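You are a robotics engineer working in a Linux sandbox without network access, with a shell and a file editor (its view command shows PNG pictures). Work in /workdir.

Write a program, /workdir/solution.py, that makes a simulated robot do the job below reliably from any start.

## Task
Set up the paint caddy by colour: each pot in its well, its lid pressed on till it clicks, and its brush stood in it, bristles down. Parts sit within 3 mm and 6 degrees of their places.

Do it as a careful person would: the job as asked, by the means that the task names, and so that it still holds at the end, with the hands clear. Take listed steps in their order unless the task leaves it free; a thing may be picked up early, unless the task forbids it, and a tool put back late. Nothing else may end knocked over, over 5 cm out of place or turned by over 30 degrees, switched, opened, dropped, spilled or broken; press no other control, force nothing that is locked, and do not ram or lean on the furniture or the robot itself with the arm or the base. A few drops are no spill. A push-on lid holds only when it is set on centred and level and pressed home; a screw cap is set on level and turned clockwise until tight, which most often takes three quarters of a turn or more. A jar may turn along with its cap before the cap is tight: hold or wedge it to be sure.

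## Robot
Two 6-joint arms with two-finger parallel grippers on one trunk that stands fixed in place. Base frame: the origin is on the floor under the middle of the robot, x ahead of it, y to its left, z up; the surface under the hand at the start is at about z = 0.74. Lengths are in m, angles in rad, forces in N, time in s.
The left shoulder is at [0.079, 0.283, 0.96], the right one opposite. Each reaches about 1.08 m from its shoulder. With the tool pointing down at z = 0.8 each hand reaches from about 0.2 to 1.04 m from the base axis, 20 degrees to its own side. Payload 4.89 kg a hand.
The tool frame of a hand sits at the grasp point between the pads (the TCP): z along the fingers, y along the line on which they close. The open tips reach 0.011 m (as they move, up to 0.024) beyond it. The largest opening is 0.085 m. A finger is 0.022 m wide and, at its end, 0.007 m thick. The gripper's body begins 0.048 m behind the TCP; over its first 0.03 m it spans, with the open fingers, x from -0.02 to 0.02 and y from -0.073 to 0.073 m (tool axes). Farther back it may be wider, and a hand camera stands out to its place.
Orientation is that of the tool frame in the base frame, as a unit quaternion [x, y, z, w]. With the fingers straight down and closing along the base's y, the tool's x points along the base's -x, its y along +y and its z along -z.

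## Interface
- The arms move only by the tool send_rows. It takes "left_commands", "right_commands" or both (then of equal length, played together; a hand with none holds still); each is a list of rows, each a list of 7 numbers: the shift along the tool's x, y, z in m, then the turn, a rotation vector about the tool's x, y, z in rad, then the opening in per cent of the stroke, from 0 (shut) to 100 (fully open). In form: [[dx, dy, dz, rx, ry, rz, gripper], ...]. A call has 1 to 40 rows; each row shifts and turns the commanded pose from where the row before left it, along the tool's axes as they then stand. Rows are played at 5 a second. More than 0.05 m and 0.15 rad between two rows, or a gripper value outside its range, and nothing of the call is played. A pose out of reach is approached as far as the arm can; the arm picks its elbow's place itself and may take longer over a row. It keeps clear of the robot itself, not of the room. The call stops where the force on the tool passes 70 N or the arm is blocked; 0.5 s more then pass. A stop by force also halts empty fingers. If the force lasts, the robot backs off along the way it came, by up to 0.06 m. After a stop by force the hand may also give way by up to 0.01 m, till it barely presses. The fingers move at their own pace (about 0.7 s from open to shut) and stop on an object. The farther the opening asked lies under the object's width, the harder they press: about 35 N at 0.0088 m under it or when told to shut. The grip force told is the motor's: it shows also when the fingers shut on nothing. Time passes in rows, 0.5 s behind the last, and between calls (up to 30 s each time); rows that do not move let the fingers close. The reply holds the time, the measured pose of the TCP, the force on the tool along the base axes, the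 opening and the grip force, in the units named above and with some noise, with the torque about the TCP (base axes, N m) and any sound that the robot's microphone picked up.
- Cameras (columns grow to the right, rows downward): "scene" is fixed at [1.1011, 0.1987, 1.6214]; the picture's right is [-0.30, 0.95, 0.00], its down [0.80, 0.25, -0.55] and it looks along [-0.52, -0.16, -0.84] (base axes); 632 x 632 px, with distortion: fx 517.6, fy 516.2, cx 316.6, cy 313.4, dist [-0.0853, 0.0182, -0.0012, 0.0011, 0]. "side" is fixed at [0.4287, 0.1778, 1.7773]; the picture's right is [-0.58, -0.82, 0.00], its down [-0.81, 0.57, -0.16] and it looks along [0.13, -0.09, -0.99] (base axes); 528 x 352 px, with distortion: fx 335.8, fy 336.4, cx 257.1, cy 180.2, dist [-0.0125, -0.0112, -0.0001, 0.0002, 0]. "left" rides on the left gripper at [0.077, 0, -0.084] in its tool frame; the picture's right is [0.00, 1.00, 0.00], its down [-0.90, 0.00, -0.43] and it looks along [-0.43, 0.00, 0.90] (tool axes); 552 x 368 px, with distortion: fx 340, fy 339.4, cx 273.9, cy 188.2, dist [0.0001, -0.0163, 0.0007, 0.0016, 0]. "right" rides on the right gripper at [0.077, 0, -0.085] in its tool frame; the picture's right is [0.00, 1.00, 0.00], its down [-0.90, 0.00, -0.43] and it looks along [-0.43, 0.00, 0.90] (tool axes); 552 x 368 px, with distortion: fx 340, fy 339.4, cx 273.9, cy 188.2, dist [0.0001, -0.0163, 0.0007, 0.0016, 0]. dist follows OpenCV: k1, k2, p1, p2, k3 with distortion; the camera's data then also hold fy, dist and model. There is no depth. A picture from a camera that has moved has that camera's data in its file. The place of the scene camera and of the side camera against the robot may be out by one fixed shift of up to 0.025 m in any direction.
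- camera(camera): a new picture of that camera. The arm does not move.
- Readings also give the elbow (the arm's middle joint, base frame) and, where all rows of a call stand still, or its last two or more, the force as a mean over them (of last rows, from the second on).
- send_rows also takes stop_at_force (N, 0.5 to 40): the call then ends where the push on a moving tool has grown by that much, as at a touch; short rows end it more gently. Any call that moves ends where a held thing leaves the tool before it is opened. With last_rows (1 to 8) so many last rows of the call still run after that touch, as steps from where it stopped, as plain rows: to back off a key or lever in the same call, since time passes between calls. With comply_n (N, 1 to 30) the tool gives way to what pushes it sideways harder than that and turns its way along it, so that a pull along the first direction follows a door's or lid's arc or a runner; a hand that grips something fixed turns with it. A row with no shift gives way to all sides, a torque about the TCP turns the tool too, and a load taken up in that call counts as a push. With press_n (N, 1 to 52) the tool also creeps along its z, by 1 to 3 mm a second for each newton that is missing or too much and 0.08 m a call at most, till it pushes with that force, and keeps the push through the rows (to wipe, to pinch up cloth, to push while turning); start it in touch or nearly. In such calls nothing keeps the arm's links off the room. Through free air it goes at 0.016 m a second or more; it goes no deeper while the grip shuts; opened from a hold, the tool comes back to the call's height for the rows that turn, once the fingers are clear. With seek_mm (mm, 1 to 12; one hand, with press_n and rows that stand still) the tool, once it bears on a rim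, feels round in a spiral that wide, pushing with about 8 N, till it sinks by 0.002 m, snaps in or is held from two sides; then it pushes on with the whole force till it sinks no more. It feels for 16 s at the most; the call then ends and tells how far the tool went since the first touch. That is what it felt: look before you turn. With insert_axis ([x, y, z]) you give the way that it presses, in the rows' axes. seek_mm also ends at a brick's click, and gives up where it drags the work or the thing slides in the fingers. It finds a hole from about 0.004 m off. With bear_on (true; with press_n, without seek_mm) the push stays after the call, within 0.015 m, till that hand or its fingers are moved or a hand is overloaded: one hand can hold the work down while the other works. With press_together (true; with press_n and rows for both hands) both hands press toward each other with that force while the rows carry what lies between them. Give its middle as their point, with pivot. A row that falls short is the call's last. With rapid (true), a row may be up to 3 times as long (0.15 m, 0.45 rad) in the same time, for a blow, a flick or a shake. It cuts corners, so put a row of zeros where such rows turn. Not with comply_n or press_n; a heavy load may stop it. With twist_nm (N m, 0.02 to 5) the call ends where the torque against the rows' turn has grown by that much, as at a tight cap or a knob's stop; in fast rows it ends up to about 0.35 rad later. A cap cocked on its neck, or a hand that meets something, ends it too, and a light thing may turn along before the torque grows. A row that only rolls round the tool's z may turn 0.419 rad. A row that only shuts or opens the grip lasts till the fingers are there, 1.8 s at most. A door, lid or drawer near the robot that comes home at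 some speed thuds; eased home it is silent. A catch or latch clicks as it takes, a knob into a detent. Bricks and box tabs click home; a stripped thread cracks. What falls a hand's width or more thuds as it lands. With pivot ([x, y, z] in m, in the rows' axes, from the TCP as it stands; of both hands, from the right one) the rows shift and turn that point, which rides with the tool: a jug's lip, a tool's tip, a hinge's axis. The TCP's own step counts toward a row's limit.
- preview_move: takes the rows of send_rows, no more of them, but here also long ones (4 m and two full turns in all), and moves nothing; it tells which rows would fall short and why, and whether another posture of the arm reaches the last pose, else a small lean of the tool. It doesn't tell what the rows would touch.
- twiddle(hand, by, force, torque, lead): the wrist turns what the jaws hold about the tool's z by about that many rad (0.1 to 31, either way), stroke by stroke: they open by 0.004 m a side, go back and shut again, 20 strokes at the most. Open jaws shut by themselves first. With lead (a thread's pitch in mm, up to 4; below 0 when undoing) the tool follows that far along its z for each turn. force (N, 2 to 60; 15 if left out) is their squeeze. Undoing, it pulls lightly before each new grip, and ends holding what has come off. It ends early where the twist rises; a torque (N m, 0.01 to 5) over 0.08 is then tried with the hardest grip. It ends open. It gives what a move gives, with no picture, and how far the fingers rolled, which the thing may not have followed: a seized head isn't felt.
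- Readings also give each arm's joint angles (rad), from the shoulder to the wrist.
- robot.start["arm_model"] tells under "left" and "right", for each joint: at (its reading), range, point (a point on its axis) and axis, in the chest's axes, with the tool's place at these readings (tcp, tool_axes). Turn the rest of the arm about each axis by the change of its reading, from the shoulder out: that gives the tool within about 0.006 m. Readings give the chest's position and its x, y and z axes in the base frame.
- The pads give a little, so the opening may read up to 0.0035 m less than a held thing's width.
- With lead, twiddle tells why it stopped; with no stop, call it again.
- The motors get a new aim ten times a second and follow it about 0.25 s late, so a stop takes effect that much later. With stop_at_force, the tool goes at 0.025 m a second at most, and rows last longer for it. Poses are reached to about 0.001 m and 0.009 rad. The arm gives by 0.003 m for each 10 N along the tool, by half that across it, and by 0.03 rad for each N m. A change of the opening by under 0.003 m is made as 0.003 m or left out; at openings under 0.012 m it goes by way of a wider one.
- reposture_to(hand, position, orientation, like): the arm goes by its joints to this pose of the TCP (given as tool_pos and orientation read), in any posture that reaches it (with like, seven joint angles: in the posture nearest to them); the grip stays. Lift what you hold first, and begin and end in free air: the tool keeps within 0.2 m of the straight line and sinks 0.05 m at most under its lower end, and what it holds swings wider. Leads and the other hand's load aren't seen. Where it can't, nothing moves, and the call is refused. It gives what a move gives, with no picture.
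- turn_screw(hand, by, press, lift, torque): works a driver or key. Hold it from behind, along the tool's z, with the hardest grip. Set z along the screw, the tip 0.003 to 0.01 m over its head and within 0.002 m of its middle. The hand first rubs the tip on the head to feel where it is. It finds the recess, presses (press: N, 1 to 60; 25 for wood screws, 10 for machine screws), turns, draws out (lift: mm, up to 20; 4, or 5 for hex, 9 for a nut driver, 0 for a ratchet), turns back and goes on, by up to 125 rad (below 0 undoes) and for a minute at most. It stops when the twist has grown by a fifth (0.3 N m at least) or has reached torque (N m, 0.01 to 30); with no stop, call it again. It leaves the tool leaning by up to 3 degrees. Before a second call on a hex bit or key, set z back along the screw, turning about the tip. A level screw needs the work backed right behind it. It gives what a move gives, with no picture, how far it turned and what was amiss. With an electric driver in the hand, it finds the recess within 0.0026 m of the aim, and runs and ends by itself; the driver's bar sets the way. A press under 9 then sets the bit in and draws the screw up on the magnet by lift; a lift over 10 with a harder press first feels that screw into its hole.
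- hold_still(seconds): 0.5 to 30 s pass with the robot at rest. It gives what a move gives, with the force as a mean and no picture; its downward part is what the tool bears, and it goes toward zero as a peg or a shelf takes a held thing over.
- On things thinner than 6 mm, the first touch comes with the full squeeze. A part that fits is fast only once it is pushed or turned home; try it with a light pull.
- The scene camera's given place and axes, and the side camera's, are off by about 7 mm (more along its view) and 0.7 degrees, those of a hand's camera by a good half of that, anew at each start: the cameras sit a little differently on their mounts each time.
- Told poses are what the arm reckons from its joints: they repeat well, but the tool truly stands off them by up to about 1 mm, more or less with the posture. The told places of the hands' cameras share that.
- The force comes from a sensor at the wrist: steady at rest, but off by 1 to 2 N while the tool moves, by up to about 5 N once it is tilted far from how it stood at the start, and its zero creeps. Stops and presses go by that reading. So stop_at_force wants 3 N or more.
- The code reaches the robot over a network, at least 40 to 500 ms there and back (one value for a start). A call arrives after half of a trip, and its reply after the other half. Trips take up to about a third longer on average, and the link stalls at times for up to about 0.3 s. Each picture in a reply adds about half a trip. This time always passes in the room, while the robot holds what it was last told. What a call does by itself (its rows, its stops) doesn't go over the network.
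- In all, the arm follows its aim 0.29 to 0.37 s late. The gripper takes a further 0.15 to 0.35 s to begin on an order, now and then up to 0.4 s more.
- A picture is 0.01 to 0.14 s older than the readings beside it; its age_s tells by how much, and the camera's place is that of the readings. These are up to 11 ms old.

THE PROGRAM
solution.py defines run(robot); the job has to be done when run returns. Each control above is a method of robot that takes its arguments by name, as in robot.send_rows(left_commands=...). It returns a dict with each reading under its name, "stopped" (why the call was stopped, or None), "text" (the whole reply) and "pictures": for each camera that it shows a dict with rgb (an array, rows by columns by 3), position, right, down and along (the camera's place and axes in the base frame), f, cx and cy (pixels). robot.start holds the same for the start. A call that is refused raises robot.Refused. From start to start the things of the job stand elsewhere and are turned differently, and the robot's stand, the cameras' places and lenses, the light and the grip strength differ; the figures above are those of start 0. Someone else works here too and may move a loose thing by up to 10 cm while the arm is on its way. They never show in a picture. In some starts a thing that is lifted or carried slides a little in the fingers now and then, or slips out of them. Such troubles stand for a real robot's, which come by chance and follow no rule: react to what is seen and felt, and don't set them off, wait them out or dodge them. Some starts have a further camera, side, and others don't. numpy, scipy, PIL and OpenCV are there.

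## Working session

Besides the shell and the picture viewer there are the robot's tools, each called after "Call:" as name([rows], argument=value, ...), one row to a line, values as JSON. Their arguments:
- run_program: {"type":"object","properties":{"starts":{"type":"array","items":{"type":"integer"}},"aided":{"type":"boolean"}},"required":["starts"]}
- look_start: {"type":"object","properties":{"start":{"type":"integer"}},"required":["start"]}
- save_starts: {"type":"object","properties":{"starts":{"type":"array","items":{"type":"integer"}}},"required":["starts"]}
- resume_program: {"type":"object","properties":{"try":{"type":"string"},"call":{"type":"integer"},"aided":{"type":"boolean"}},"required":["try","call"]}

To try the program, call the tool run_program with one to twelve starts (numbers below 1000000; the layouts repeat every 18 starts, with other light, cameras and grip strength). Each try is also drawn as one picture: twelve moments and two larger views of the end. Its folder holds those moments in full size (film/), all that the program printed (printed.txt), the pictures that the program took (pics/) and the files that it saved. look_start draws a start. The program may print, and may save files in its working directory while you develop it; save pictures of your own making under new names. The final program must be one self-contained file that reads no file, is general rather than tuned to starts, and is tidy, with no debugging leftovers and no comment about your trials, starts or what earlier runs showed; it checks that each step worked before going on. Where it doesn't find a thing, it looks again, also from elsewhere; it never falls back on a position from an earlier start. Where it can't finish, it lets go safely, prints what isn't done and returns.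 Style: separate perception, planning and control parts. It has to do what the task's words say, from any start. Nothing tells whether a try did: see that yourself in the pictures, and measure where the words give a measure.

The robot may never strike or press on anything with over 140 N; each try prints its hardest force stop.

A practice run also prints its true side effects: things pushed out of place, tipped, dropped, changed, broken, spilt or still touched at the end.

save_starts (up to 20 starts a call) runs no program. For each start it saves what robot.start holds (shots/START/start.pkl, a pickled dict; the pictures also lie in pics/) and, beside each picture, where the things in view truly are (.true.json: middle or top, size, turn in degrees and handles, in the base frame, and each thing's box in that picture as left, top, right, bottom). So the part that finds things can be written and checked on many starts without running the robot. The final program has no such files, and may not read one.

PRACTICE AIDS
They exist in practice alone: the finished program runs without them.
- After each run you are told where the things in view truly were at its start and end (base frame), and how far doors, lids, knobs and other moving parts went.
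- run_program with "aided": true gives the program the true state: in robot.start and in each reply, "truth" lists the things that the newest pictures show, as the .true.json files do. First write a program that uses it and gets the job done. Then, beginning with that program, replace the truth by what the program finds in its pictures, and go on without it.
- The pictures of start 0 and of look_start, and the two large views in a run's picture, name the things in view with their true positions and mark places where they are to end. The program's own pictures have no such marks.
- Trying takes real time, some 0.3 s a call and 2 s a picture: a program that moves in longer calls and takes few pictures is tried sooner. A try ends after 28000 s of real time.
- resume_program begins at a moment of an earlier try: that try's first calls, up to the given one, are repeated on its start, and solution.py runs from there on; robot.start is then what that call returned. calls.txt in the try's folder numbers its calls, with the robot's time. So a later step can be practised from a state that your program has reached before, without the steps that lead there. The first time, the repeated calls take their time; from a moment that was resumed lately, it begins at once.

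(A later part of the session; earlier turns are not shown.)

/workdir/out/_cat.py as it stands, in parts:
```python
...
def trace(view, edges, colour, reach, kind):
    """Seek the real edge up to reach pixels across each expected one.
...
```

Call:
run_program(starts=[3,8,5,6], aided=true)

```text
start 3: the program ran to its end; ended at 3006 s after 1710 calls; force stops 0; side effects: none; picture: runs/017_start3/film.png
truly, at the start (base frame, m): paint caddy middle [0.667, -0.066, 0.753], turned -170.0 degrees; red paint pot middle [0.533, 0.086, 0.767], turned -142.0 degrees; red chubby brush middle [0.897, -0.353, 0.817], turned -71.0 degrees; yellow paint pot middle [0.757, 0.292, 0.767], turned -39.0 degrees; yellow chubby brush middle [0.854, -0.228, 0.817], turned -71.0 degrees; blue paint pot middle [0.51, -0.24, 0.767], turned -74.0 degrees; blue chubby brush middle [0.882, -0.312, 0.817], turned -71.0 degrees; orange paint pot middle [0.63, 0.159, 0.767], turned 21.0 degrees; orange chubby brush middle [0.911, -0.395, 0.817], turned -71.0 degrees; green paint pot middle [0.735, 0.199, 0.767], turned -173.0 degrees; green chubby brush middle [0.868, -0.27, 0.817], turned -71.0 degrees; red funnel lid middle [0.696, -0.427, 0.751], turned 52.0 degrees; yellow funnel lid middle [0.755, -0.274, 0.751], turned 136.0 degrees; blue funnel lid middle [0.748, 0.096, 0.751], turned -175.0 degrees; orange funnel lid middle [0.606, -0.36, 0.751], turned -13.0 degrees; green funnel lid middle [0.543, 0.194, 0.751], turned 146.0 degrees
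truly, at the end (base frame, m): paint caddy middle [0.667, -0.066, 0.753], turned -170.0 degrees; red paint pot middle [0.76, -0.088, 0.773], turned -157.0 degrees; red chubby brush middle [0.759, -0.088, 0.821], turned -3.0 degrees; yellow paint pot middle [0.674, -0.103, 0.773], turned -83.0 degrees; yellow chubby brush middle [0.854, -0.228, 0.817], turned -71.0 degrees; blue paint pot middle [0.587, -0.117, 0.773], turned -74.0 degrees; blue chubby brush middle [0.882, -0.312, 0.817], turned -71.0 degrees; orange paint pot middle [0.703, -0.02, 0.773], turned 165.0 degrees; orange chubby brush middle [0.706, -0.021, 0.821], turned -157.0 degrees; green paint pot middle [0.616, -0.035, 0.773], turned 47.0 degrees; green chubby brush middle [0.868, -0.27, 0.817], turned -71.0 degrees; red funnel lid middle [0.76, -0.088, 0.804], turned 77.0 degrees; yellow funnel lid middle [0.674, -0.103, 0.804], turned -139.0 degrees; blue funnel lid middle [0.599, -0.325, 0.768], turned 80.0 degrees; orange funnel lid middle [0.703, -0.02, 0.804], turned 3.0 degrees; green funnel lid middle [0.601, 0.302, 0.768], turned -86.0 degrees
Setback: the red pot has slipped (practice drop).
Setback: the yellow pot has slipped (practice drop).
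Setback: the blue pot has slipped (practice drop).
Setback: the orange pot has slipped (practice drop).
Setback: the right hand does not reach where it is sent.
Setback: the right hand does not reach where it is sent.
Setback: the right hand does not reach where it is sent.
Setback: the green pot has slipped (practice drop).
Setback: the red lid has slipped (practice drop).
Setback: the orange lid has slipped (practice drop).
Setback: the yellow lid has slipped (practice drop).
Setback: the green lid has slipped (practice drop).
Setback: the green lid was not found.
Setback: the green lid was not found.
Setback: the blue lid has slipped (practice drop).
Setback: the right hand has met something on its way.
Setback: the right hand has met something on its way.
Setback: the blue lid was not found.
Setback: the blue lid was not found.
Setback: the red brush has slipped (practice drop).
Setback: the orange brush has slipped (practice drop).
Setback: the yellow brush can't be gripped where it was seen.
Setback: the yellow brush was not found.
Setback: the green lid was not found.
Setback: the green lid was not found.
cut off
calls 1710 robot time 3005.4 cpu 142

start 8: the program ran to its end; ended at 220 s after 136 calls; force stops 0; side effects: none; picture: runs/017_start8/film.png
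truly, at the start (base frame, m): paint caddy middle [0.682, 0.143, 0.753], turned 180.0 degrees; red paint pot middle [0.472, 0.139, 0.767], turned 20.0 degrees; red chubby brush middle [0.762, -0.165, 0.817], turned -88.0 degrees; yellow paint pot middle [0.756, 0.419, 0.767], turned -40.0 degrees; yellow chubby brush middle [0.758, -0.033, 0.817], turned -88.0 degrees; blue paint pot middle [0.552, -0.092, 0.767], turned -13.0 degrees; blue chubby brush middle [0.761, -0.121, 0.817], turned -88.0 degrees; orange paint pot middle [0.558, 0.323, 0.767], turned -35.0 degrees; orange chubby brush middle [0.763, -0.209, 0.817], turned -88.0 degrees; green paint pot middle [0.642, 0.34, 0.767], turned -102.0 degrees; green chubby brush middle [0.759, -0.077, 0.817], turned -88.0 degrees; red funnel lid middle [0.674, -0.201, 0.751], turned 145.0 degrees; yellow funnel lid middle [0.658, -0.071, 0.751], turned -153.0 degrees; blue funnel lid middle [0.752, 0.329, 0.751], turned 3.0 degrees; orange funnel lid middle [0.528, -0.187, 0.751], turned -52.0 degrees; green funnel lid middle [0.504, 0.409, 0.751], turned -162.0 degrees
truly, at the end (base frame, m): paint caddy middle [0.682, 0.143, 0.753], turned 180.0 degrees; red paint pot middle [0.571, -0.367, 0.767], turned 159.0 degrees; red chubby brush middle [0.762, -0.165, 0.817], turned -88.0 degrees; yellow paint pot middle [0.756, 0.419, 0.767], turned -40.0 degrees; yellow chubby brush middle [0.758, -0.033, 0.817], turned -88.0 degrees; blue paint pot middle [0.552, -0.092, 0.767], turned -13.0 degrees; blue chubby brush middle [0.761, -0.121, 0.817], turned -88.0 degrees; orange paint pot middle [0.558, 0.323, 0.767], turned -35.0 degrees; orange chubby brush middle [0.763, -0.209, 0.817], turned -88.0 degrees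; green paint pot middle [0.642, 0.34, 0.767], turned -102.0 degrees; green chubby brush middle [0.759, -0.077, 0.817], turned -88.0 degrees; red funnel lid middle [0.674, -0.201, 0.751], turned 145.0 degrees; yellow funnel lid middle [0.658, -0.071, 0.751], turned -153.0 degrees; blue funnel lid middle [0.752, 0.329, 0.751], turned 3.0 degrees; orange funnel lid middle [0.528, -0.187, 0.751], turned -52.0 degrees; green funnel lid middle [0.504, 0.409, 0.751], turned -162.0 degrees
Setback: the red pot has slipped (practice drop).
Setback: there is no free way for the arm.
Setback: there is no way to look from enough sides.
Setback: there is no way to look from enough sides.
Setback: there is no way to look from enough sides.
Setback: there is no way to look from enough sides.
Setback: there is no way to look from enough sides.
Setback: there is no way to look from enough sides.
Setback: there is no free way for the arm.
Setback: there is no free way for the arm.
Setback: there is no free way for the arm.
Setback: there is no free way for the arm.
Setback: there is no free way for the arm.
Setback: there is no free way for the arm.
cut off
calls 136 robot time 219.6 cpu 30

start 5: the program ran to its end; ended at 2030 s after 1135 calls; force stops 0; side effects: pc pot blue on the floor; pc pot orange on the floor; picture: runs/017_start5/film.png
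truly, at the start (base frame, m): paint caddy middle [0.655, -0.039, 0.753], turned 83.0 degrees; red paint pot middle [0.642, 0.161, 0.767], turned -101.0 degrees; red chubby brush middle [0.875, -0.393, 0.817], turned -79.0 degrees; yellow paint pot middle [0.757, 0.309, 0.767], turned 127.0 degrees; yellow chubby brush middle [0.85, -0.263, 0.817], turned -79.0 degrees; blue paint pot middle [0.607, -0.264, 0.767], turned 106.0 degrees; blue chubby brush middle [0.867, -0.35, 0.817], turned -79.0 degrees; orange paint pot middle [0.746, 0.186, 0.767], turned -101.0 degrees; orange chubby brush middle [0.884, -0.436, 0.817], turned -79.0 degrees; green paint pot middle [0.582, 0.348, 0.767], turned -99.0 degrees; green chubby brush middle [0.859, -0.307, 0.817], turned -79.0 degrees; red funnel lid middle [0.755, -0.402, 0.751], turned 17.0 degrees; yellow funnel lid middle [0.727, -0.238, 0.751], turned -114.0 degrees; blue funnel lid middle [0.839, 0.189, 0.751], turned -48.0 degrees; orange funnel lid middle [0.581, -0.361, 0.751], turned 92.0 degrees; green funnel lid middle [0.551, 0.165, 0.751], turned 5.0 degrees
truly, at the end (base frame, m): paint caddy middle [0.655, -0.037, 0.753], turned 83.0 degrees; red paint pot middle [0.608, -0.119, 0.773], turned -64.0 degrees; red chubby brush middle [0.607, -0.119, 0.821], turned 29.0 degrees; yellow paint pot middle [0.62, -0.032, 0.773], turned 94.0 degrees; yellow chubby brush middle [0.621, -0.032, 0.821], turned 23.0 degrees; blue paint pot middle [0.502, -0.261, 0.027], turned 27.0 degrees; blue chubby brush middle [0.868, -0.351, 0.817], turned -79.0 degrees; orange paint pot middle [0.412, -0.254, 0.027], turned -58.0 degrees; orange chubby brush middle [0.884, -0.438, 0.817], turned -79.0 degrees; green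 paint pot middle [0.698, 0.002, 0.773], turned 177.0 degrees; green chubby brush middle [0.86, -0.308, 0.817], turned -79.0 degrees; red funnel lid middle [0.608, -0.119, 0.804], turned 62.0 degrees; yellow funnel lid middle [0.62, -0.032, 0.804], turned -29.0 degrees; blue funnel lid middle [0.839, 0.189, 0.751], turned -48.0 degrees; orange funnel lid middle [0.58, -0.361, 0.751], turned 92.0 degrees; green funnel lid middle [0.601, 0.303, 0.768], turned 88.0 degrees
Setback: the blue pot has slipped (practice drop).
Setback: the blue pot was not found.
Setback: the right hand does not reach where it is sent.
Setback: the blue pot was not found.
Setback: the yellow pot has slipped (practice drop).
Setback: the red pot has slipped (practice drop).
Setback: the green pot is no longer between the fingers.
Setback: the green pot has slipped (practice drop).
Setback: the orange pot has slipped (practice drop).
Setback: the right hand does not reach where it is sent.
Setback: the orange pot was not found.
Setback: the orange pot was not found.
Setback: the green lid has slipped (practice drop).
Setback: the green lid was not found.
Setback: the green lid was not found.
Setback: the yellow lid has slipped (practice drop).
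Setback: the red lid has slipped (practice drop).
Setback: the yellow brush has slipped (practice drop).
Setback: the yellow brush meets no floor in its place.
Setback: the yellow brush meets no floor in its place.
Setback: the yellow brush can't be brought to its place as it is held.
Setback: the red brush has slipped (practice drop).
Setback: the yellow brush is no longer in its place.
cut off
calls 1135 robot time 2030.1 cpu 102

start 6: the program ran to its end; ended at 1431 s after 844 calls; force stops 0; side effects: pc pot red on the floor; pc pot orange on the floor; pc lid blue is still touched; picture: runs/017_start6/film.png
truly, at the start (base frame, m): paint caddy middle [0.72, 0.035, 0.753], turned -93.0 degrees; red paint pot middle [0.572, 0.228, 0.767], turned 48.0 degrees; red chubby brush middle [0.851, -0.313, 0.817], turned -118.0 degrees; yellow paint pot middle [0.799, 0.361, 0.767], turned -71.0 degrees; yellow chubby brush middle [0.912, -0.196, 0.817], turned -118.0 degrees; blue paint pot middle [0.559, -0.077, 0.767], turned 21.0 degrees; blue chubby brush middle [0.871, -0.274, 0.817], turned -118.0 degrees; orange paint pot middle [0.67, 0.265, 0.767], turned -10.0 degrees; orange chubby brush middle [0.83, -0.352, 0.817], turned -118.0 degrees; green paint pot middle [0.561, 0.321, 0.767], turned -53.0 degrees; green chubby brush middle [0.891, -0.235, 0.817], turned -118.0 degrees; red funnel lid middle [0.726, -0.273, 0.751], turned 160.0 degrees; yellow funnel lid middle [0.685, -0.181, 0.751], turned 29.0 degrees; blue funnel lid middle [0.771, 0.264, 0.751], turned 67.0 degrees; orange funnel lid middle [0.625, -0.297, 0.751], turned -118.0 degrees; green funnel lid middle [0.627, 0.465, 0.751], turned -34.0 degrees
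truly, at the end (base frame, m): paint caddy middle [0.721, 0.035, 0.753], turned -93.0 degrees; red paint pot middle [0.284, 0.265, 0.025], turned -91.0 degrees; red chubby brush middle [0.851, -0.313, 0.817], turned -118.0 degrees; yellow paint pot middle [0.757, 0.033, 0.773], turned -148.0 degrees; yellow chubby brush middle [0.912, -0.196, 0.817], turned -118.0 degrees; blue paint pot middle [0.753, -0.054, 0.773], turned 39.0 degrees; blue chubby brush middle [0.871, -0.274, 0.817], turned -118.0 degrees; orange paint pot middle [-0.026, 0.715, 0.025], turned -64.0 degrees; orange chubby brush middle [0.83, -0.352, 0.817], turned -118.0 degrees; green paint pot middle [0.68, -0.007, 0.773], turned -1.0 degrees; green chubby brush middle [0.891, -0.235, 0.817], turned -118.0 degrees; red funnel lid middle [0.726, -0.273, 0.751], turned 160.0 degrees; yellow funnel lid middle [0.776, -0.157, 0.751], turned -65.0 degrees; blue funnel lid middle [0.748, -0.051, 0.814], turned 167.0 degrees; orange funnel lid middle [0.625, -0.297, 0.751], turned -118.0 degrees; green funnel lid middle [0.627, 0.465, 0.751], turned -34.0 degrees
Setback: the red pot has slipped (practice drop).
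Setback: the red pot was not found.
Setback: the red pot was not found.
Setback: the yellow pot has slipped (practice drop).
Setback: the blue pot has slipped (practice drop).
Setback: the orange pot has slipped (practice drop).
Setback: the orange pot was not found.
Setback: the orange pot was not found.
Setback: the green pot has slipped (practice drop).
Setback: the yellow lid has slipped (practice drop).
Setback: the right hand has met something on its way.
Setback: the right hand has met something on its way.
Setback: the right hand has met something on its way.
Setback: the yellow lid can't be made out in the fingers.
Setback: the right hand has met something on its way.
Setback: the right hand has met something on its way.
Setback: the place of the yellow lid can't be made out.
Setback: the right hand has met something on its way.
Setback: the blue lid has slipped (practice drop).
Setback: the blue lid sits cocked on its pot.
cut off
calls 844 robot time 1430.6 cpu 79
```

```bash
cd /workdir/dev; cat > drops.sh <<'E'
#!/bin/bash
for r in "$@"; do echo "== $r"; grep -E "DROPPED|PRINT|noted|retrieval|exactly None" /workdir/runs/$r/trace.txt | grep -v "practice drop" | sed -e 's/exactly None.*truth/  none; truth/' -e 's/PRINT Setback:/  !/' | uniq | cut -c1-130; done
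E
chmod +x drops.sh; ./drops.sh 017_start3 017_start8 017_start5 017_start6
```

```text
== 017_start3
   DROPPED red pot near [ 0.735 -0.131  0.799]
     none; truth ([0.675, -0.066, 0.793], 'tilt', 0, 'yaw', -150.0)
   noted red pot [ 0.676 -0.065  0.793] [-0.   -0.01  1.  ] astray err [0.8, 1.5, 0.4] true_tilt 0
   retrieval right lean 1 slant 1 then None
   DROPPED yellow pot near [ 0.698 -0.081  0.829]
     none; truth ([0.714, 0.019, 0.793], 'tilt', 0, 'yaw', -78.0)
   noted yellow pot [0.714 0.02  0.794] [-0.    0.01  1.  ] astray err [-0.2, 0.9, 0.5] true_tilt 0
   retrieval right lean 0 slant 0 then None
   DROPPED blue pot near [ 0.567 -0.114  0.799]
   noted blue pot [ 0.555 -0.137  0.794] [-0.   -0.01  1.  ] astray err [0.2, 1.3, 0.5] true_tilt 0
   retrieval right lean 0 slant 1 then None
   DROPPED orange pot near [0.722 0.015 0.8  ]
   noted orange pot [0.694 0.06  0.764] [ 0.9  -0.43  0.01] astray err [0.9, 0.8, -0.6] true_tilt 90
   retrieval right lean 11 slant 90 then ([0.5, -0.26, 0.765], 90)
  ! the right hand does not reach where it is sent.
     none; truth ([0.499, -0.261, 0.765], 'tilt', 90, 'yaw', 12.0)
  ! the right hand does not reach where it is sent.
     none; truth ([0.499, -0.261, 0.765], 'tilt', 90, 'yaw', 12.0)
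   noted orange pot [ 0.499 -0.26   0.764] [ 0.21 -0.98  0.  ] astray err [0.0, 0.7, -1.0] true_tilt 90
   retrieval right lean 39 slant 51 then ([0.5, -0.26, 0.768], 0)
  ! the right hand does not reach where it is sent.
     none; truth ([0.498, -0.26, 0.767], 'tilt', 0, 'yaw', 143.0)
   noted orange pot [ 0.498 -0.258  0.767] [ 0. -0.  1.] loose err [0.2, 1.9, 0.4] true_tilt 0
   DROPPED green pot near [0.683 0.064 0.827]
     none; truth ([0.709, 0.21, 0.765], 'tilt', 90, 'yaw', 178.0)
   noted green pot [0.708 0.21  0.764] [0.04 1.   0.02] astray err [-0.5, 0.0, -0.6] true_tilt 90
   retrieval left lean 39 slant 50 then ([0.64, 0.36, 0.768], 0)
   noted green pot [0.638 0.359 0.767] [ 0.01 -0.02  1.  ] loose err [-0.6, -0.8, 0.3] true_tilt 0
   DROPPED red lid near [ 0.681 -0.223  0.845]
   noted red lid [ 0.684 -0.258  0.751] [0.   0.01 1.  ] loose err [0.4, 1.5, 0.0] true_tilt 0
   noted red lid [ 0.761 -0.086  0.804] [0. 0. 1.] placed err [-0.4, 1.9, 0.0] true_tilt 0
   DROPPED orange lid near [ 0.65 -0.25  0.86]
     none; truth ([0.623, -0.317, 0.751], 'tilt', 0, 'yaw', -12.0)
   noted orange lid [ 0.623 -0.316  0.751] [ 0. -0.  1.] loose err [0.1, 1.1, 0.2] true_tilt 0
   noted orange lid [ 0.705 -0.019  0.804] [0. 0. 1.] placed err [1.1, 0.6, 0.0] true_tilt 0
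   DROPPED yellow lid near [ 0.673 -0.197  0.846]
   noted yellow lid [ 0.708 -0.196  0.751] [-0.    0.01  1.  ] loose err [0.3, 1.2, -0.0] true_tilt 0
   noted yellow lid [ 0.673 -0.101  0.804] [0. 0. 1.] placed err [-0.8, 1.5, 0.0] true_tilt 0
   DROPPED green lid near [ 0.63  -0.071  0.844]
     none; truth ([0.597, 0.072, 0.751], 'tilt', 180, 'yaw', -167.0)
  ! the green lid was not found.
     none; truth ([0.597, 0.072, 0.751], 'tilt', 180, 'yaw', -167.0)
   noted green lid [0.597 0.071 0.751] [-0.02  0.   -1.  ] astray err [0.0, -0.9, 0.0] true_tilt 180
   retrieval left lean 39 slant 140 then ([0.6, 0.3, 0.768], 90)
     none; truth ([0.601, 0.302, 0.768], 'tilt', 90, 'yaw', -86.0)
  ! the green lid was not found.
   DROPPED blue lid near [ 0.607 -0.161  0.861]
     none; truth ([0.597, -0.068, 0.795], 'tilt', 122, 'yaw', -93.0)
   noted blue lid [ 0.595 -0.073  0.799] [-0.63 -0.71  0.31] astray err [-2.4, -4.8, 4.0] true_tilt 122
   retrieval right lean 28 slant 53 then ([0.6, -0.32, 0.751], 0)
   noted blue lid [ 0.598 -0.316  0.759] [ 0.05 -0.01  1.  ] astray err [0.5, 1.1, 8.5] true_tilt 180
   retrieval right lean 0 slant 3 then None
  ! the right hand has met something on its way.
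   noted blue lid [ 0.601 -0.316  0.751] [-0.01 -0.01 -1.  ] astray err [0.1, 1.2, -0.3] true_tilt 180
   retrieval right lean 38 slant 142 then ([0.6, -0.32, 0.768], 90)
     none; truth ([0.599, -0.324, 0.768], 'tilt', 90, 'yaw', 80.0)
  ! the blue lid was not found.
     none; truth ([0.599, -0.324, 0.768], 'tilt', 90, 'yaw', 80.0)
  ! the blue lid was not found.
   DROPPED red brush near [ 0.787 -0.33   0.837]
   noted red brush [ 0.798 -0.338  0.748] [-0.76  0.65 -0.01] astray err [-0.7, 1.9, -0.2] true_tilt 88
   retrieval right lean 52 slant 39 then None
   DROPPED orange brush near [ 0.699 -0.049  0.836]
   noted orange brush [ 0.694 -0.054  0.822] [0.   1.   0.02] astray err [0.6, 2.0, 0.3] true_tilt 89
   retrieval left lean 52 slant 37 then None
  ! the yellow brush can't be gripped where it was seen.
     none; truth ([0.854, -0.228, 0.817], 'tilt', 0, 'yaw', -71.0)
  ! the yellow brush was not found.
     none; truth ([0.601, 0.302, 0.768], 'tilt', 90, 'yaw', -86.0)
  ! the green lid was not found.
     none; truth ([0.601, 0.302, 0.768], 'tilt', 90, 'yaw', -86.0)
  ! the green lid was not found.
== 017_start8
   DROPPED red pot near [0.473 0.138 0.8  ]
     none; truth ([0.472, 0.06, 0.765], 'tilt', 90, 'yaw', -143.0)
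   noted red pot [0.472 0.059 0.765] [ 0.61 -0.79  0.01] astray err [-0.4, -0.9, -0.1] true_tilt 90
   retrieval left lean 39 slant 51 then ([0.6, -0.38, 0.768], 0)
  ! there is no free way for the arm.
  ! there is no way to look from enough sides.
  ! there is no free way for the arm.
== 017_start5
   DROPPED blue pot near [ 0.633 -0.122  0.799]
     none; truth ([0.671, -0.207, 0.765], 'tilt', 90, 'yaw', 91.0)
  ! the blue pot was not found.
     none; truth ([0.671, -0.207, 0.765], 'tilt', 90, 'yaw', 91.0)
   noted blue pot [ 0.674 -0.206  0.764] [1.   0.01 0.01] astray err [2.8, 0.8, -1.0] true_tilt 90
   retrieval right lean 44 slant 51 then ([0.5, -0.26, 0.768], 0)
  ! the right hand does not reach where it is sent.
     none; truth ([0.502, -0.261, 0.027], 'tilt', 0, 'yaw', 27.0)
  ! the blue pot was not found.
   DROPPED yellow pot near [ 0.656 -0.056  0.828]
     none; truth ([0.672, -0.002, 0.793], 'tilt', 0, 'yaw', 98.0)
   noted yellow pot [ 0.671 -0.002  0.793] [-0. -0.  1.] astray err [-0.7, -0.1, 0.4] true_tilt 0
   retrieval left lean 0 slant 0 then None
   DROPPED red pot near [ 0.641 -0.147  0.829]
   noted red pot [ 0.643 -0.14   0.794] [ 0.01 -0.02  1.  ] astray err [1.2, 1.2, 0.5] true_tilt 0
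   retrieval right lean 1 slant 1 then None
  ! the green pot is no longer between the fingers.
     none; truth ([0.544, 0.262, 0.767], 'tilt', 0, 'yaw', -100.0)
   noted green pot [0.544 0.263 0.768] [ 0.   -0.01  1.  ] loose err [-0.2, 0.8, 0.6] true_tilt 0
   DROPPED green pot near [ 0.741 -0.014  0.801]
   noted green pot [0.722 0.014 0.793] [0.02 0.02 1.  ] astray err [-1.1, 0.2, -0.2] true_tilt 0
   retrieval left lean 0 slant 2 then None
   DROPPED orange pot near [ 0.725 -0.108  0.83 ]
     none; truth ([0.796, -0.103, 0.765], 'tilt', 90, 'yaw', -97.0)
   noted orange pot [ 0.798 -0.103  0.765] [ 0.99 -0.12  0.01] astray err [2.0, 0.1, -0.5] true_tilt 90
   retrieval right lean 0 slant 89 then ([0.5, -0.26, 0.765], 90)
  ! the right hand does not reach where it is sent.
     none; truth ([0.412, -0.254, 0.027], 'tilt', 180, 'yaw', -58.0)
  ! the orange pot was not found.
     none; truth ([0.412, -0.254, 0.027], 'tilt', 180, 'yaw', -58.0)
  ! the orange pot was not found.
   DROPPED green lid near [ 0.739 -0.015  0.845]
     none; truth ([0.812, 0.012, 0.751], 'tilt', 180, 'yaw', -170.0)
   noted green lid [0.811 0.012 0.75 ] [-0.03  0.02 -1.  ] astray err [-1.0, 0.2, -0.7] true_tilt 180
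   retrieval left lean 40 slant 139 then ([0.6, 0.3, 0.768], 90)
     none; truth ([0.601, 0.303, 0.768], 'tilt', 90, 'yaw', 88.0)
  ! the green lid was not found.
     none; truth ([0.601, 0.303, 0.768], 'tilt', 90, 'yaw', 88.0)
  ! the green lid was not found.
   DROPPED yellow lid near [ 0.668 -0.038  0.831]
   noted yellow lid [ 0.672 -0.043  0.777] [-0.01 -0.    1.  ] astray err [1.9, 0.9, 0.1] true_tilt 0
   retrieval right lean 0 slant 0 then None
   noted yellow lid [ 0.62  -0.032  0.804] [0. 0. 1.] placed err [1.0, -0.1, 0.0] true_tilt 0
   DROPPED red lid near [ 0.653 -0.108  0.846]
   noted red lid [ 0.65  -0.105  0.793] [0.65 0.24 0.72] astray err [2.3, 0.5, 0.5] true_tilt 44
   retrieval right lean 38 slant 7 then None
   noted red lid [ 0.61  -0.119  0.804] [0. 0. 1.] placed err [0.7, -0.1, 0.0] true_tilt 0
   DROPPED yellow brush near [ 0.634 -0.026  0.837]
     none; truth ([0.85, -0.185, 0.748], 'tilt', 88, 'yaw', 149.0)
   noted yellow brush [ 0.85  -0.187  0.749] [-0.5  -0.87 -0.03] astray err [0.1, -1.5, 0.6] true_tilt 88
   retrieval right lean 6 slant 98 then ([0.72, -0.44, 0.749], 90)
   noted yellow brush [ 0.719 -0.445  0.748] [-1.   -0.02  0.01] astray err [0.9, 0.7, -0.0] true_tilt 88
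   retrieval right lean 45 slant 44 then None
  ! the yellow brush meets no floor in its place.
  ! the yellow brush can't be brought to its place as it is held.
   DROPPED red brush near [ 0.662 -0.19   0.836]
     none; truth ([0.602, -0.333, 0.748], 'tilt', 88, 'yaw', -126.0)
   noted red brush [ 0.604 -0.332  0.747] [-0.86  0.51  0.03] astray err [1.5, 1.4, -0.9] true_tilt 88
   retrieval right lean 52 slant 36 then None
  ! the yellow brush is no longer in its place.
== 017_start6
   DROPPED red pot near [0.789 0.113 0.8  ]
   noted red pot [0.766 0.117 0.783] [ 0.47 -0.42  0.78] astray err [-0.8, 1.0, 0.6] true_tilt 39
   retrieval left lean 0 slant 39 then ([0.5, 0.16, 0.768], 0)
     none; truth ([0.28, 0.159, 0.025], 'tilt', 90, 'yaw', 90.0)
  ! the red pot was not found.
     none; truth ([0.28, 0.159, 0.025], 'tilt', 90, 'yaw', 90.0)
  ! the red pot was not found.
   DROPPED yellow pot near [0.799 0.247 0.799]
     none; truth ([0.798, 0.329, 0.767], 'tilt', 0, 'yaw', -74.0)
   noted yellow pot [0.798 0.33  0.768] [-0.   -0.01  1.  ] loose err [-0.1, 1.0, 1.0] true_tilt 0
   DROPPED blue pot near [ 0.77  -0.088  0.798]
   noted blue pot [ 0.776 -0.087  0.794] [-0.   -0.01  1.  ] astray err [1.7, -0.2, 1.1] true_tilt 0
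   retrieval right lean 1 slant 1 then None
   DROPPED orange pot near [0.712 0.125 0.8  ]
     none; truth ([0.666, 0.262, 0.765], 'tilt', 90, 'yaw', 10.0)
   noted orange pot [0.666 0.263 0.765] [-0.16  0.99 -0.  ] astray err [-0.4, 1.3, 0.2] true_tilt 90
   retrieval left lean 39 slant 51 then ([0.5, 0.16, 0.768], 0)
     none; truth ([-0.026, 0.715, 0.025], 'tilt', 90, 'yaw', -64.0)
  ! the orange pot was not found.
     none; truth ([-0.026, 0.715, 0.025], 'tilt', 90, 'yaw', -64.0)
  ! the orange pot was not found.
   DROPPED green pot near [0.652 0.022 0.799]
     none; truth ([0.582, 0.105, 0.767], 'tilt', 0, 'yaw', 6.0)
   noted green pot [0.581 0.106 0.768] [ 0.01 -0.01  1.  ] loose err [-1.0, 1.3, 1.0] true_tilt 0
   DROPPED yellow lid near [ 0.797 -0.013  0.845]
     none; truth ([0.771, -0.158, 0.751], 'tilt', 180, 'yaw', -74.0)
   noted yellow lid [ 0.772 -0.159  0.759] [0.   0.01 1.  ] astray err [1.2, -0.5, 8.4] true_tilt 180
   retrieval right lean 0 slant 0 then None
  ! the right hand has met something on its way.
   noted yellow lid [ 0.773 -0.16   0.759] [0.01 0.01 1.  ] astray err [2.0, -0.4, 8.4] true_tilt 180
   retrieval right lean 0 slant 1 then None
  ! the right hand has met something on its way.
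   noted yellow lid [ 0.774 -0.16   0.759] [0.02 0.01 1.  ] astray err [0.3, -0.9, 8.4] true_tilt 180
   retrieval right lean 1 slant 1 then None
  ! the yellow lid can't be made out in the fingers.
  ! the right hand has met something on its way.
   noted yellow lid [ 0.776 -0.153  0.759] [0.02 0.01 1.  ] astray err [1.3, -0.8, 8.5] true_tilt 180
   retrieval right lean 1 slant 1 then None
  ! the right hand has met something on its way.
  ! the place of the yellow lid can't be made out.
   noted yellow lid [ 0.776 -0.155  0.76 ] [ 0.01 -0.    1.  ] astray err [1.4, -0.8, 8.6] true_tilt 180
   retrieval right lean 0 slant 0 then None
  ! the right hand has met something on its way.
   DROPPED blue lid near [0.801 0.061 0.831]
     none; truth ([0.836, 0.222, 0.751], 'tilt', 180, 'yaw', -141.0)
   noted blue lid [0.835 0.222 0.759] [0.2  0.11 0.97] astray err [-1.2, 0.4, 7.8] true_tilt 180
   retrieval left lean 13 slant 0 then None
  ! the blue lid sits cocked on its pot.
```

```bash
cd /workdir/dev; for r in 017_start3 017_start5; do echo == $r; grep -B4 "does not reach" ../runs/$r/trace.txt | cut -c1-170; done; echo; grep -n -A40 "retrieval left" ../runs/017_start8/trace.txt | cut -c1-170 | head -44; sed -n 1,5p ../runs/017_start3/calls.txt | cut -c1-300
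```

```text
== 017_start3
  #316 cam right
  #317 t543 r n16 d223.6 g100  pos [0.3725, -0.3367, 1.0265] F [0.8, 0.0, 0.6] w 0.0852 0.0 
  #318 t544 r n1 d28.1 g100  pos [0.3714, -0.3366, 1.0204] F [0.8, -0.6, 1.8] w 0.0852 0.0 
  #319 t545 r n1 d22.0 g100  pos [0.3715, -0.3364, 1.0172] F [0.6, -0.2, 1.7] w 0.0852 0.0 
PRINT Setback: the right hand does not reach where it is sent.
--
  #364 cam right
  #365 t629 r n16 d223.1 g100  pos [0.3717, -0.3361, 1.043] F [1.3, -0.5, 1.7] w 0.0852 0.1 
  #366 t630 r n1 d27.8 g100  pos [0.3718, -0.3361, 1.0362] F [1.0, -1.5, 2.2] w 0.0852 0.1 
  #367 t631 r n1 d21.0 g100  pos [0.3708, -0.3355, 1.0312] F [1.1, -1.1, 1.9] w 0.0852 0.1 
PRINT Setback: the right hand does not reach where it is sent.
--
  #440 cam right
  #441 t769 r n16 d221.8 g100  pos [0.3718, -0.336, 1.0309] F [1.1, -0.6, 2.1] w 0.0852 0.1 
  #442 t770 r n1 d27.3 g100  pos [0.3716, -0.3365, 1.0233] F [0.0, 0.3, 1.7] w 0.0852 0.1 
  #443 t771 r n1 d19.7 g100  pos [0.3705, -0.3359, 1.0172] F [-0.1, -0.6, 2.7] w 0.0852 0.1 
PRINT Setback: the right hand does not reach where it is sent.
== 017_start5
  #243 cam right
  #244 t436 r n16 d222.4 g100  pos [0.372, -0.3363, 1.0333] F [-0.1, -0.8, -1.1] w 0.0852 0.1 
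  #245 t438 r n1 d27.9 g100  pos [0.3709, -0.3366, 1.0265] F [0.4, -1.2, -0.2] w 0.0852 0.2 
  #246 t439 r n1 d21.0 g100  pos [0.3708, -0.3364, 1.0222] F [0.1, -1.5, -0.6] w 0.0852 0.0 
PRINT Setback: the right hand does not reach where it is sent.
--
  #536 cam right
  #537 t968 r n16 d222.6 g100  pos [0.3728, -0.3362, 1.0262] F [0.2, -0.9, -0.4] w 0.0852 0.2 
  #538 t970 r n1 d26.4 g100  pos [0.3719, -0.336, 1.0182] F [-0.1, -0.9, 0.1] w 0.0852 0.0 
  #539 t971 r n1 d18.3 g100  pos [0.3715, -0.3367, 1.0141] F [0.3, -0.9, -0.1] w 0.0852 0.1 
PRINT Setback: the right hand does not reach where it is sent.

131:   retrieval left lean 39 slant 51 then ([0.6, -0.38, 0.768], 0)
132-  #108 t171 l n21 d60.4 g100  pos [0.4793, 0.0509, 0.8533] F [-1.6, -2.2, 0.2] w 0.0851 0.0 
133-  #109 t172 l n1 d21.4 g100  pos [0.4786, 0.0494, 0.8323] F [-0.9, -2.4, 0.6] w 0.0851 0.1 
134-  #110 t173 l n1 d0.0 g79  pos [0.4788, 0.0495, 0.832] F [-0.9, -2.3, 0.5] w 0.0672 0.1 
135-  #111 t176 l n2 d52.2 g79 {'stop_at_force': 5} pos [0.478, 0.0506, 0.7792] F [-1.0, -1.9, 0.8] w 0.0672 0.1 
136-  #112 t177 l n1 d5.5 g79 {'stop_at_force': 5} pos [0.4787, 0.0498, 0.774] F [-0.8, -2.2, 0.0] w 0.0672 0.0 
137-  #113 cam left
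138-  #114 t179 l n1 d0.0 g0  pos [0.4788, 0.0497, 0.7742] F [-0.7, -2.1, 0.1] w 0.0501 34.9 
139-  #115 t180 l n2 d30.0 g0  pos [0.4786, 0.0496, 0.8036] F [-1.1, -2.6, -0.2] w 0.0501 34.7 
140-   grasped o1.00 m0.00 x0.00 tilt 89. slant 51
141-set_down left  red pot
142-  #116 t181 l n2 d30.0 g0  pos [0.4789, 0.0497, 0.8335] F [-0.8, -2.4, -0.5] w 0.0501 34.8 
143-  #117 t183 l n8 d227.1 g0  pos [0.4881, -0.1802, 0.8335] F [0.1, 0.2, -0.1] w 0.0501 34.5 
144-  #118 t186 l n8 d217.8 g0  pos [0.5919, -0.3768, 0.8337] F [2.4, -2.2, 3.6] w 0.0501 34.8 
145-  #119 t186 l n1 d29.6 g0  pos [0.5925, -0.3773, 0.8047] F [1.4, -2.5, 3.8] w 0.0501 34.5 
146-  #120 cam left
147-  #121 t188 l n4 d15.8 g0 {'stop_at_force': 4} pos [0.5939, -0.3769, 0.789] F [0.7, -0.4, 2.7] w 0.0501 34.6 
148-  #122 t190 l n13 d12.1 g0 {'stop_at_force': 4} pos [0.5942, -0.3767, 0.789] F [0.9, -0.8, 2.5] w 0.0501 34.6 stopped in row 5 (left hand): FORCE
149-  #123 t191 l n1 d0.0 g79  pos [0.5942, -0.3767, 0.789] F [0.6, -0.8, 1.5] w 0.0669 0.0 
150-  #124 t192 l n2 d70.0 g79  pos [0.5943, -0.3769, 0.8588] F [1.2, -0.8, 1.4] w 0.0669 0.1 
151-search red pot
152-PRINT Setback: there is no free way for the arm.
153-  #125 t194 l n2 d50.0 g79  pos [0.5941, -0.3767, 0.909] F [1.3, -1.2, 1.6] w 0.0669 0.1 
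154-search red pot
155-survey
156-PRINT Setback: there is no way to look from enough sides.
157-  #126 t199 l n2 d50.0 g79  pos [0.5941, -0.3766, 0.9591] F [1.2, -1.3, 1.5] w 0.0669 0.1 
158-search red pot
159-survey
160-PRINT Setback: there is no way to look from enough sides.
161-  #127 t203 l n2 d50.0 g79  pos [0.5941, -0.3767, 1.0085] F [0.9, -0.9, 1.3] w 0.0669 0.0 
162-search red pot
163-survey
164-PRINT Setback: there is no way to look from enough sides.
165-  #128 t206 l n1 d18.2 g79  pos [0.594, -0.3762, 1.0273] F [1.2, -0.9, 1.6] w 0.0669 0.1 
166-search red pot
167-survey
168-PRINT Setback: there is no way to look from enough sides.
169-  #129 t208 l n1 d4.5 g79  pos [0.5941, -0.3763, 1.0312] F [1.0, -1.0, 1.1] w 0.0669 0.0 
170-search red pot
171-survey
1 1.2 s send_rows
2 2.6 s send_rows
3 5.0 s send_rows
4 7.4 s send_rows
5 8.4 s send_rows
```

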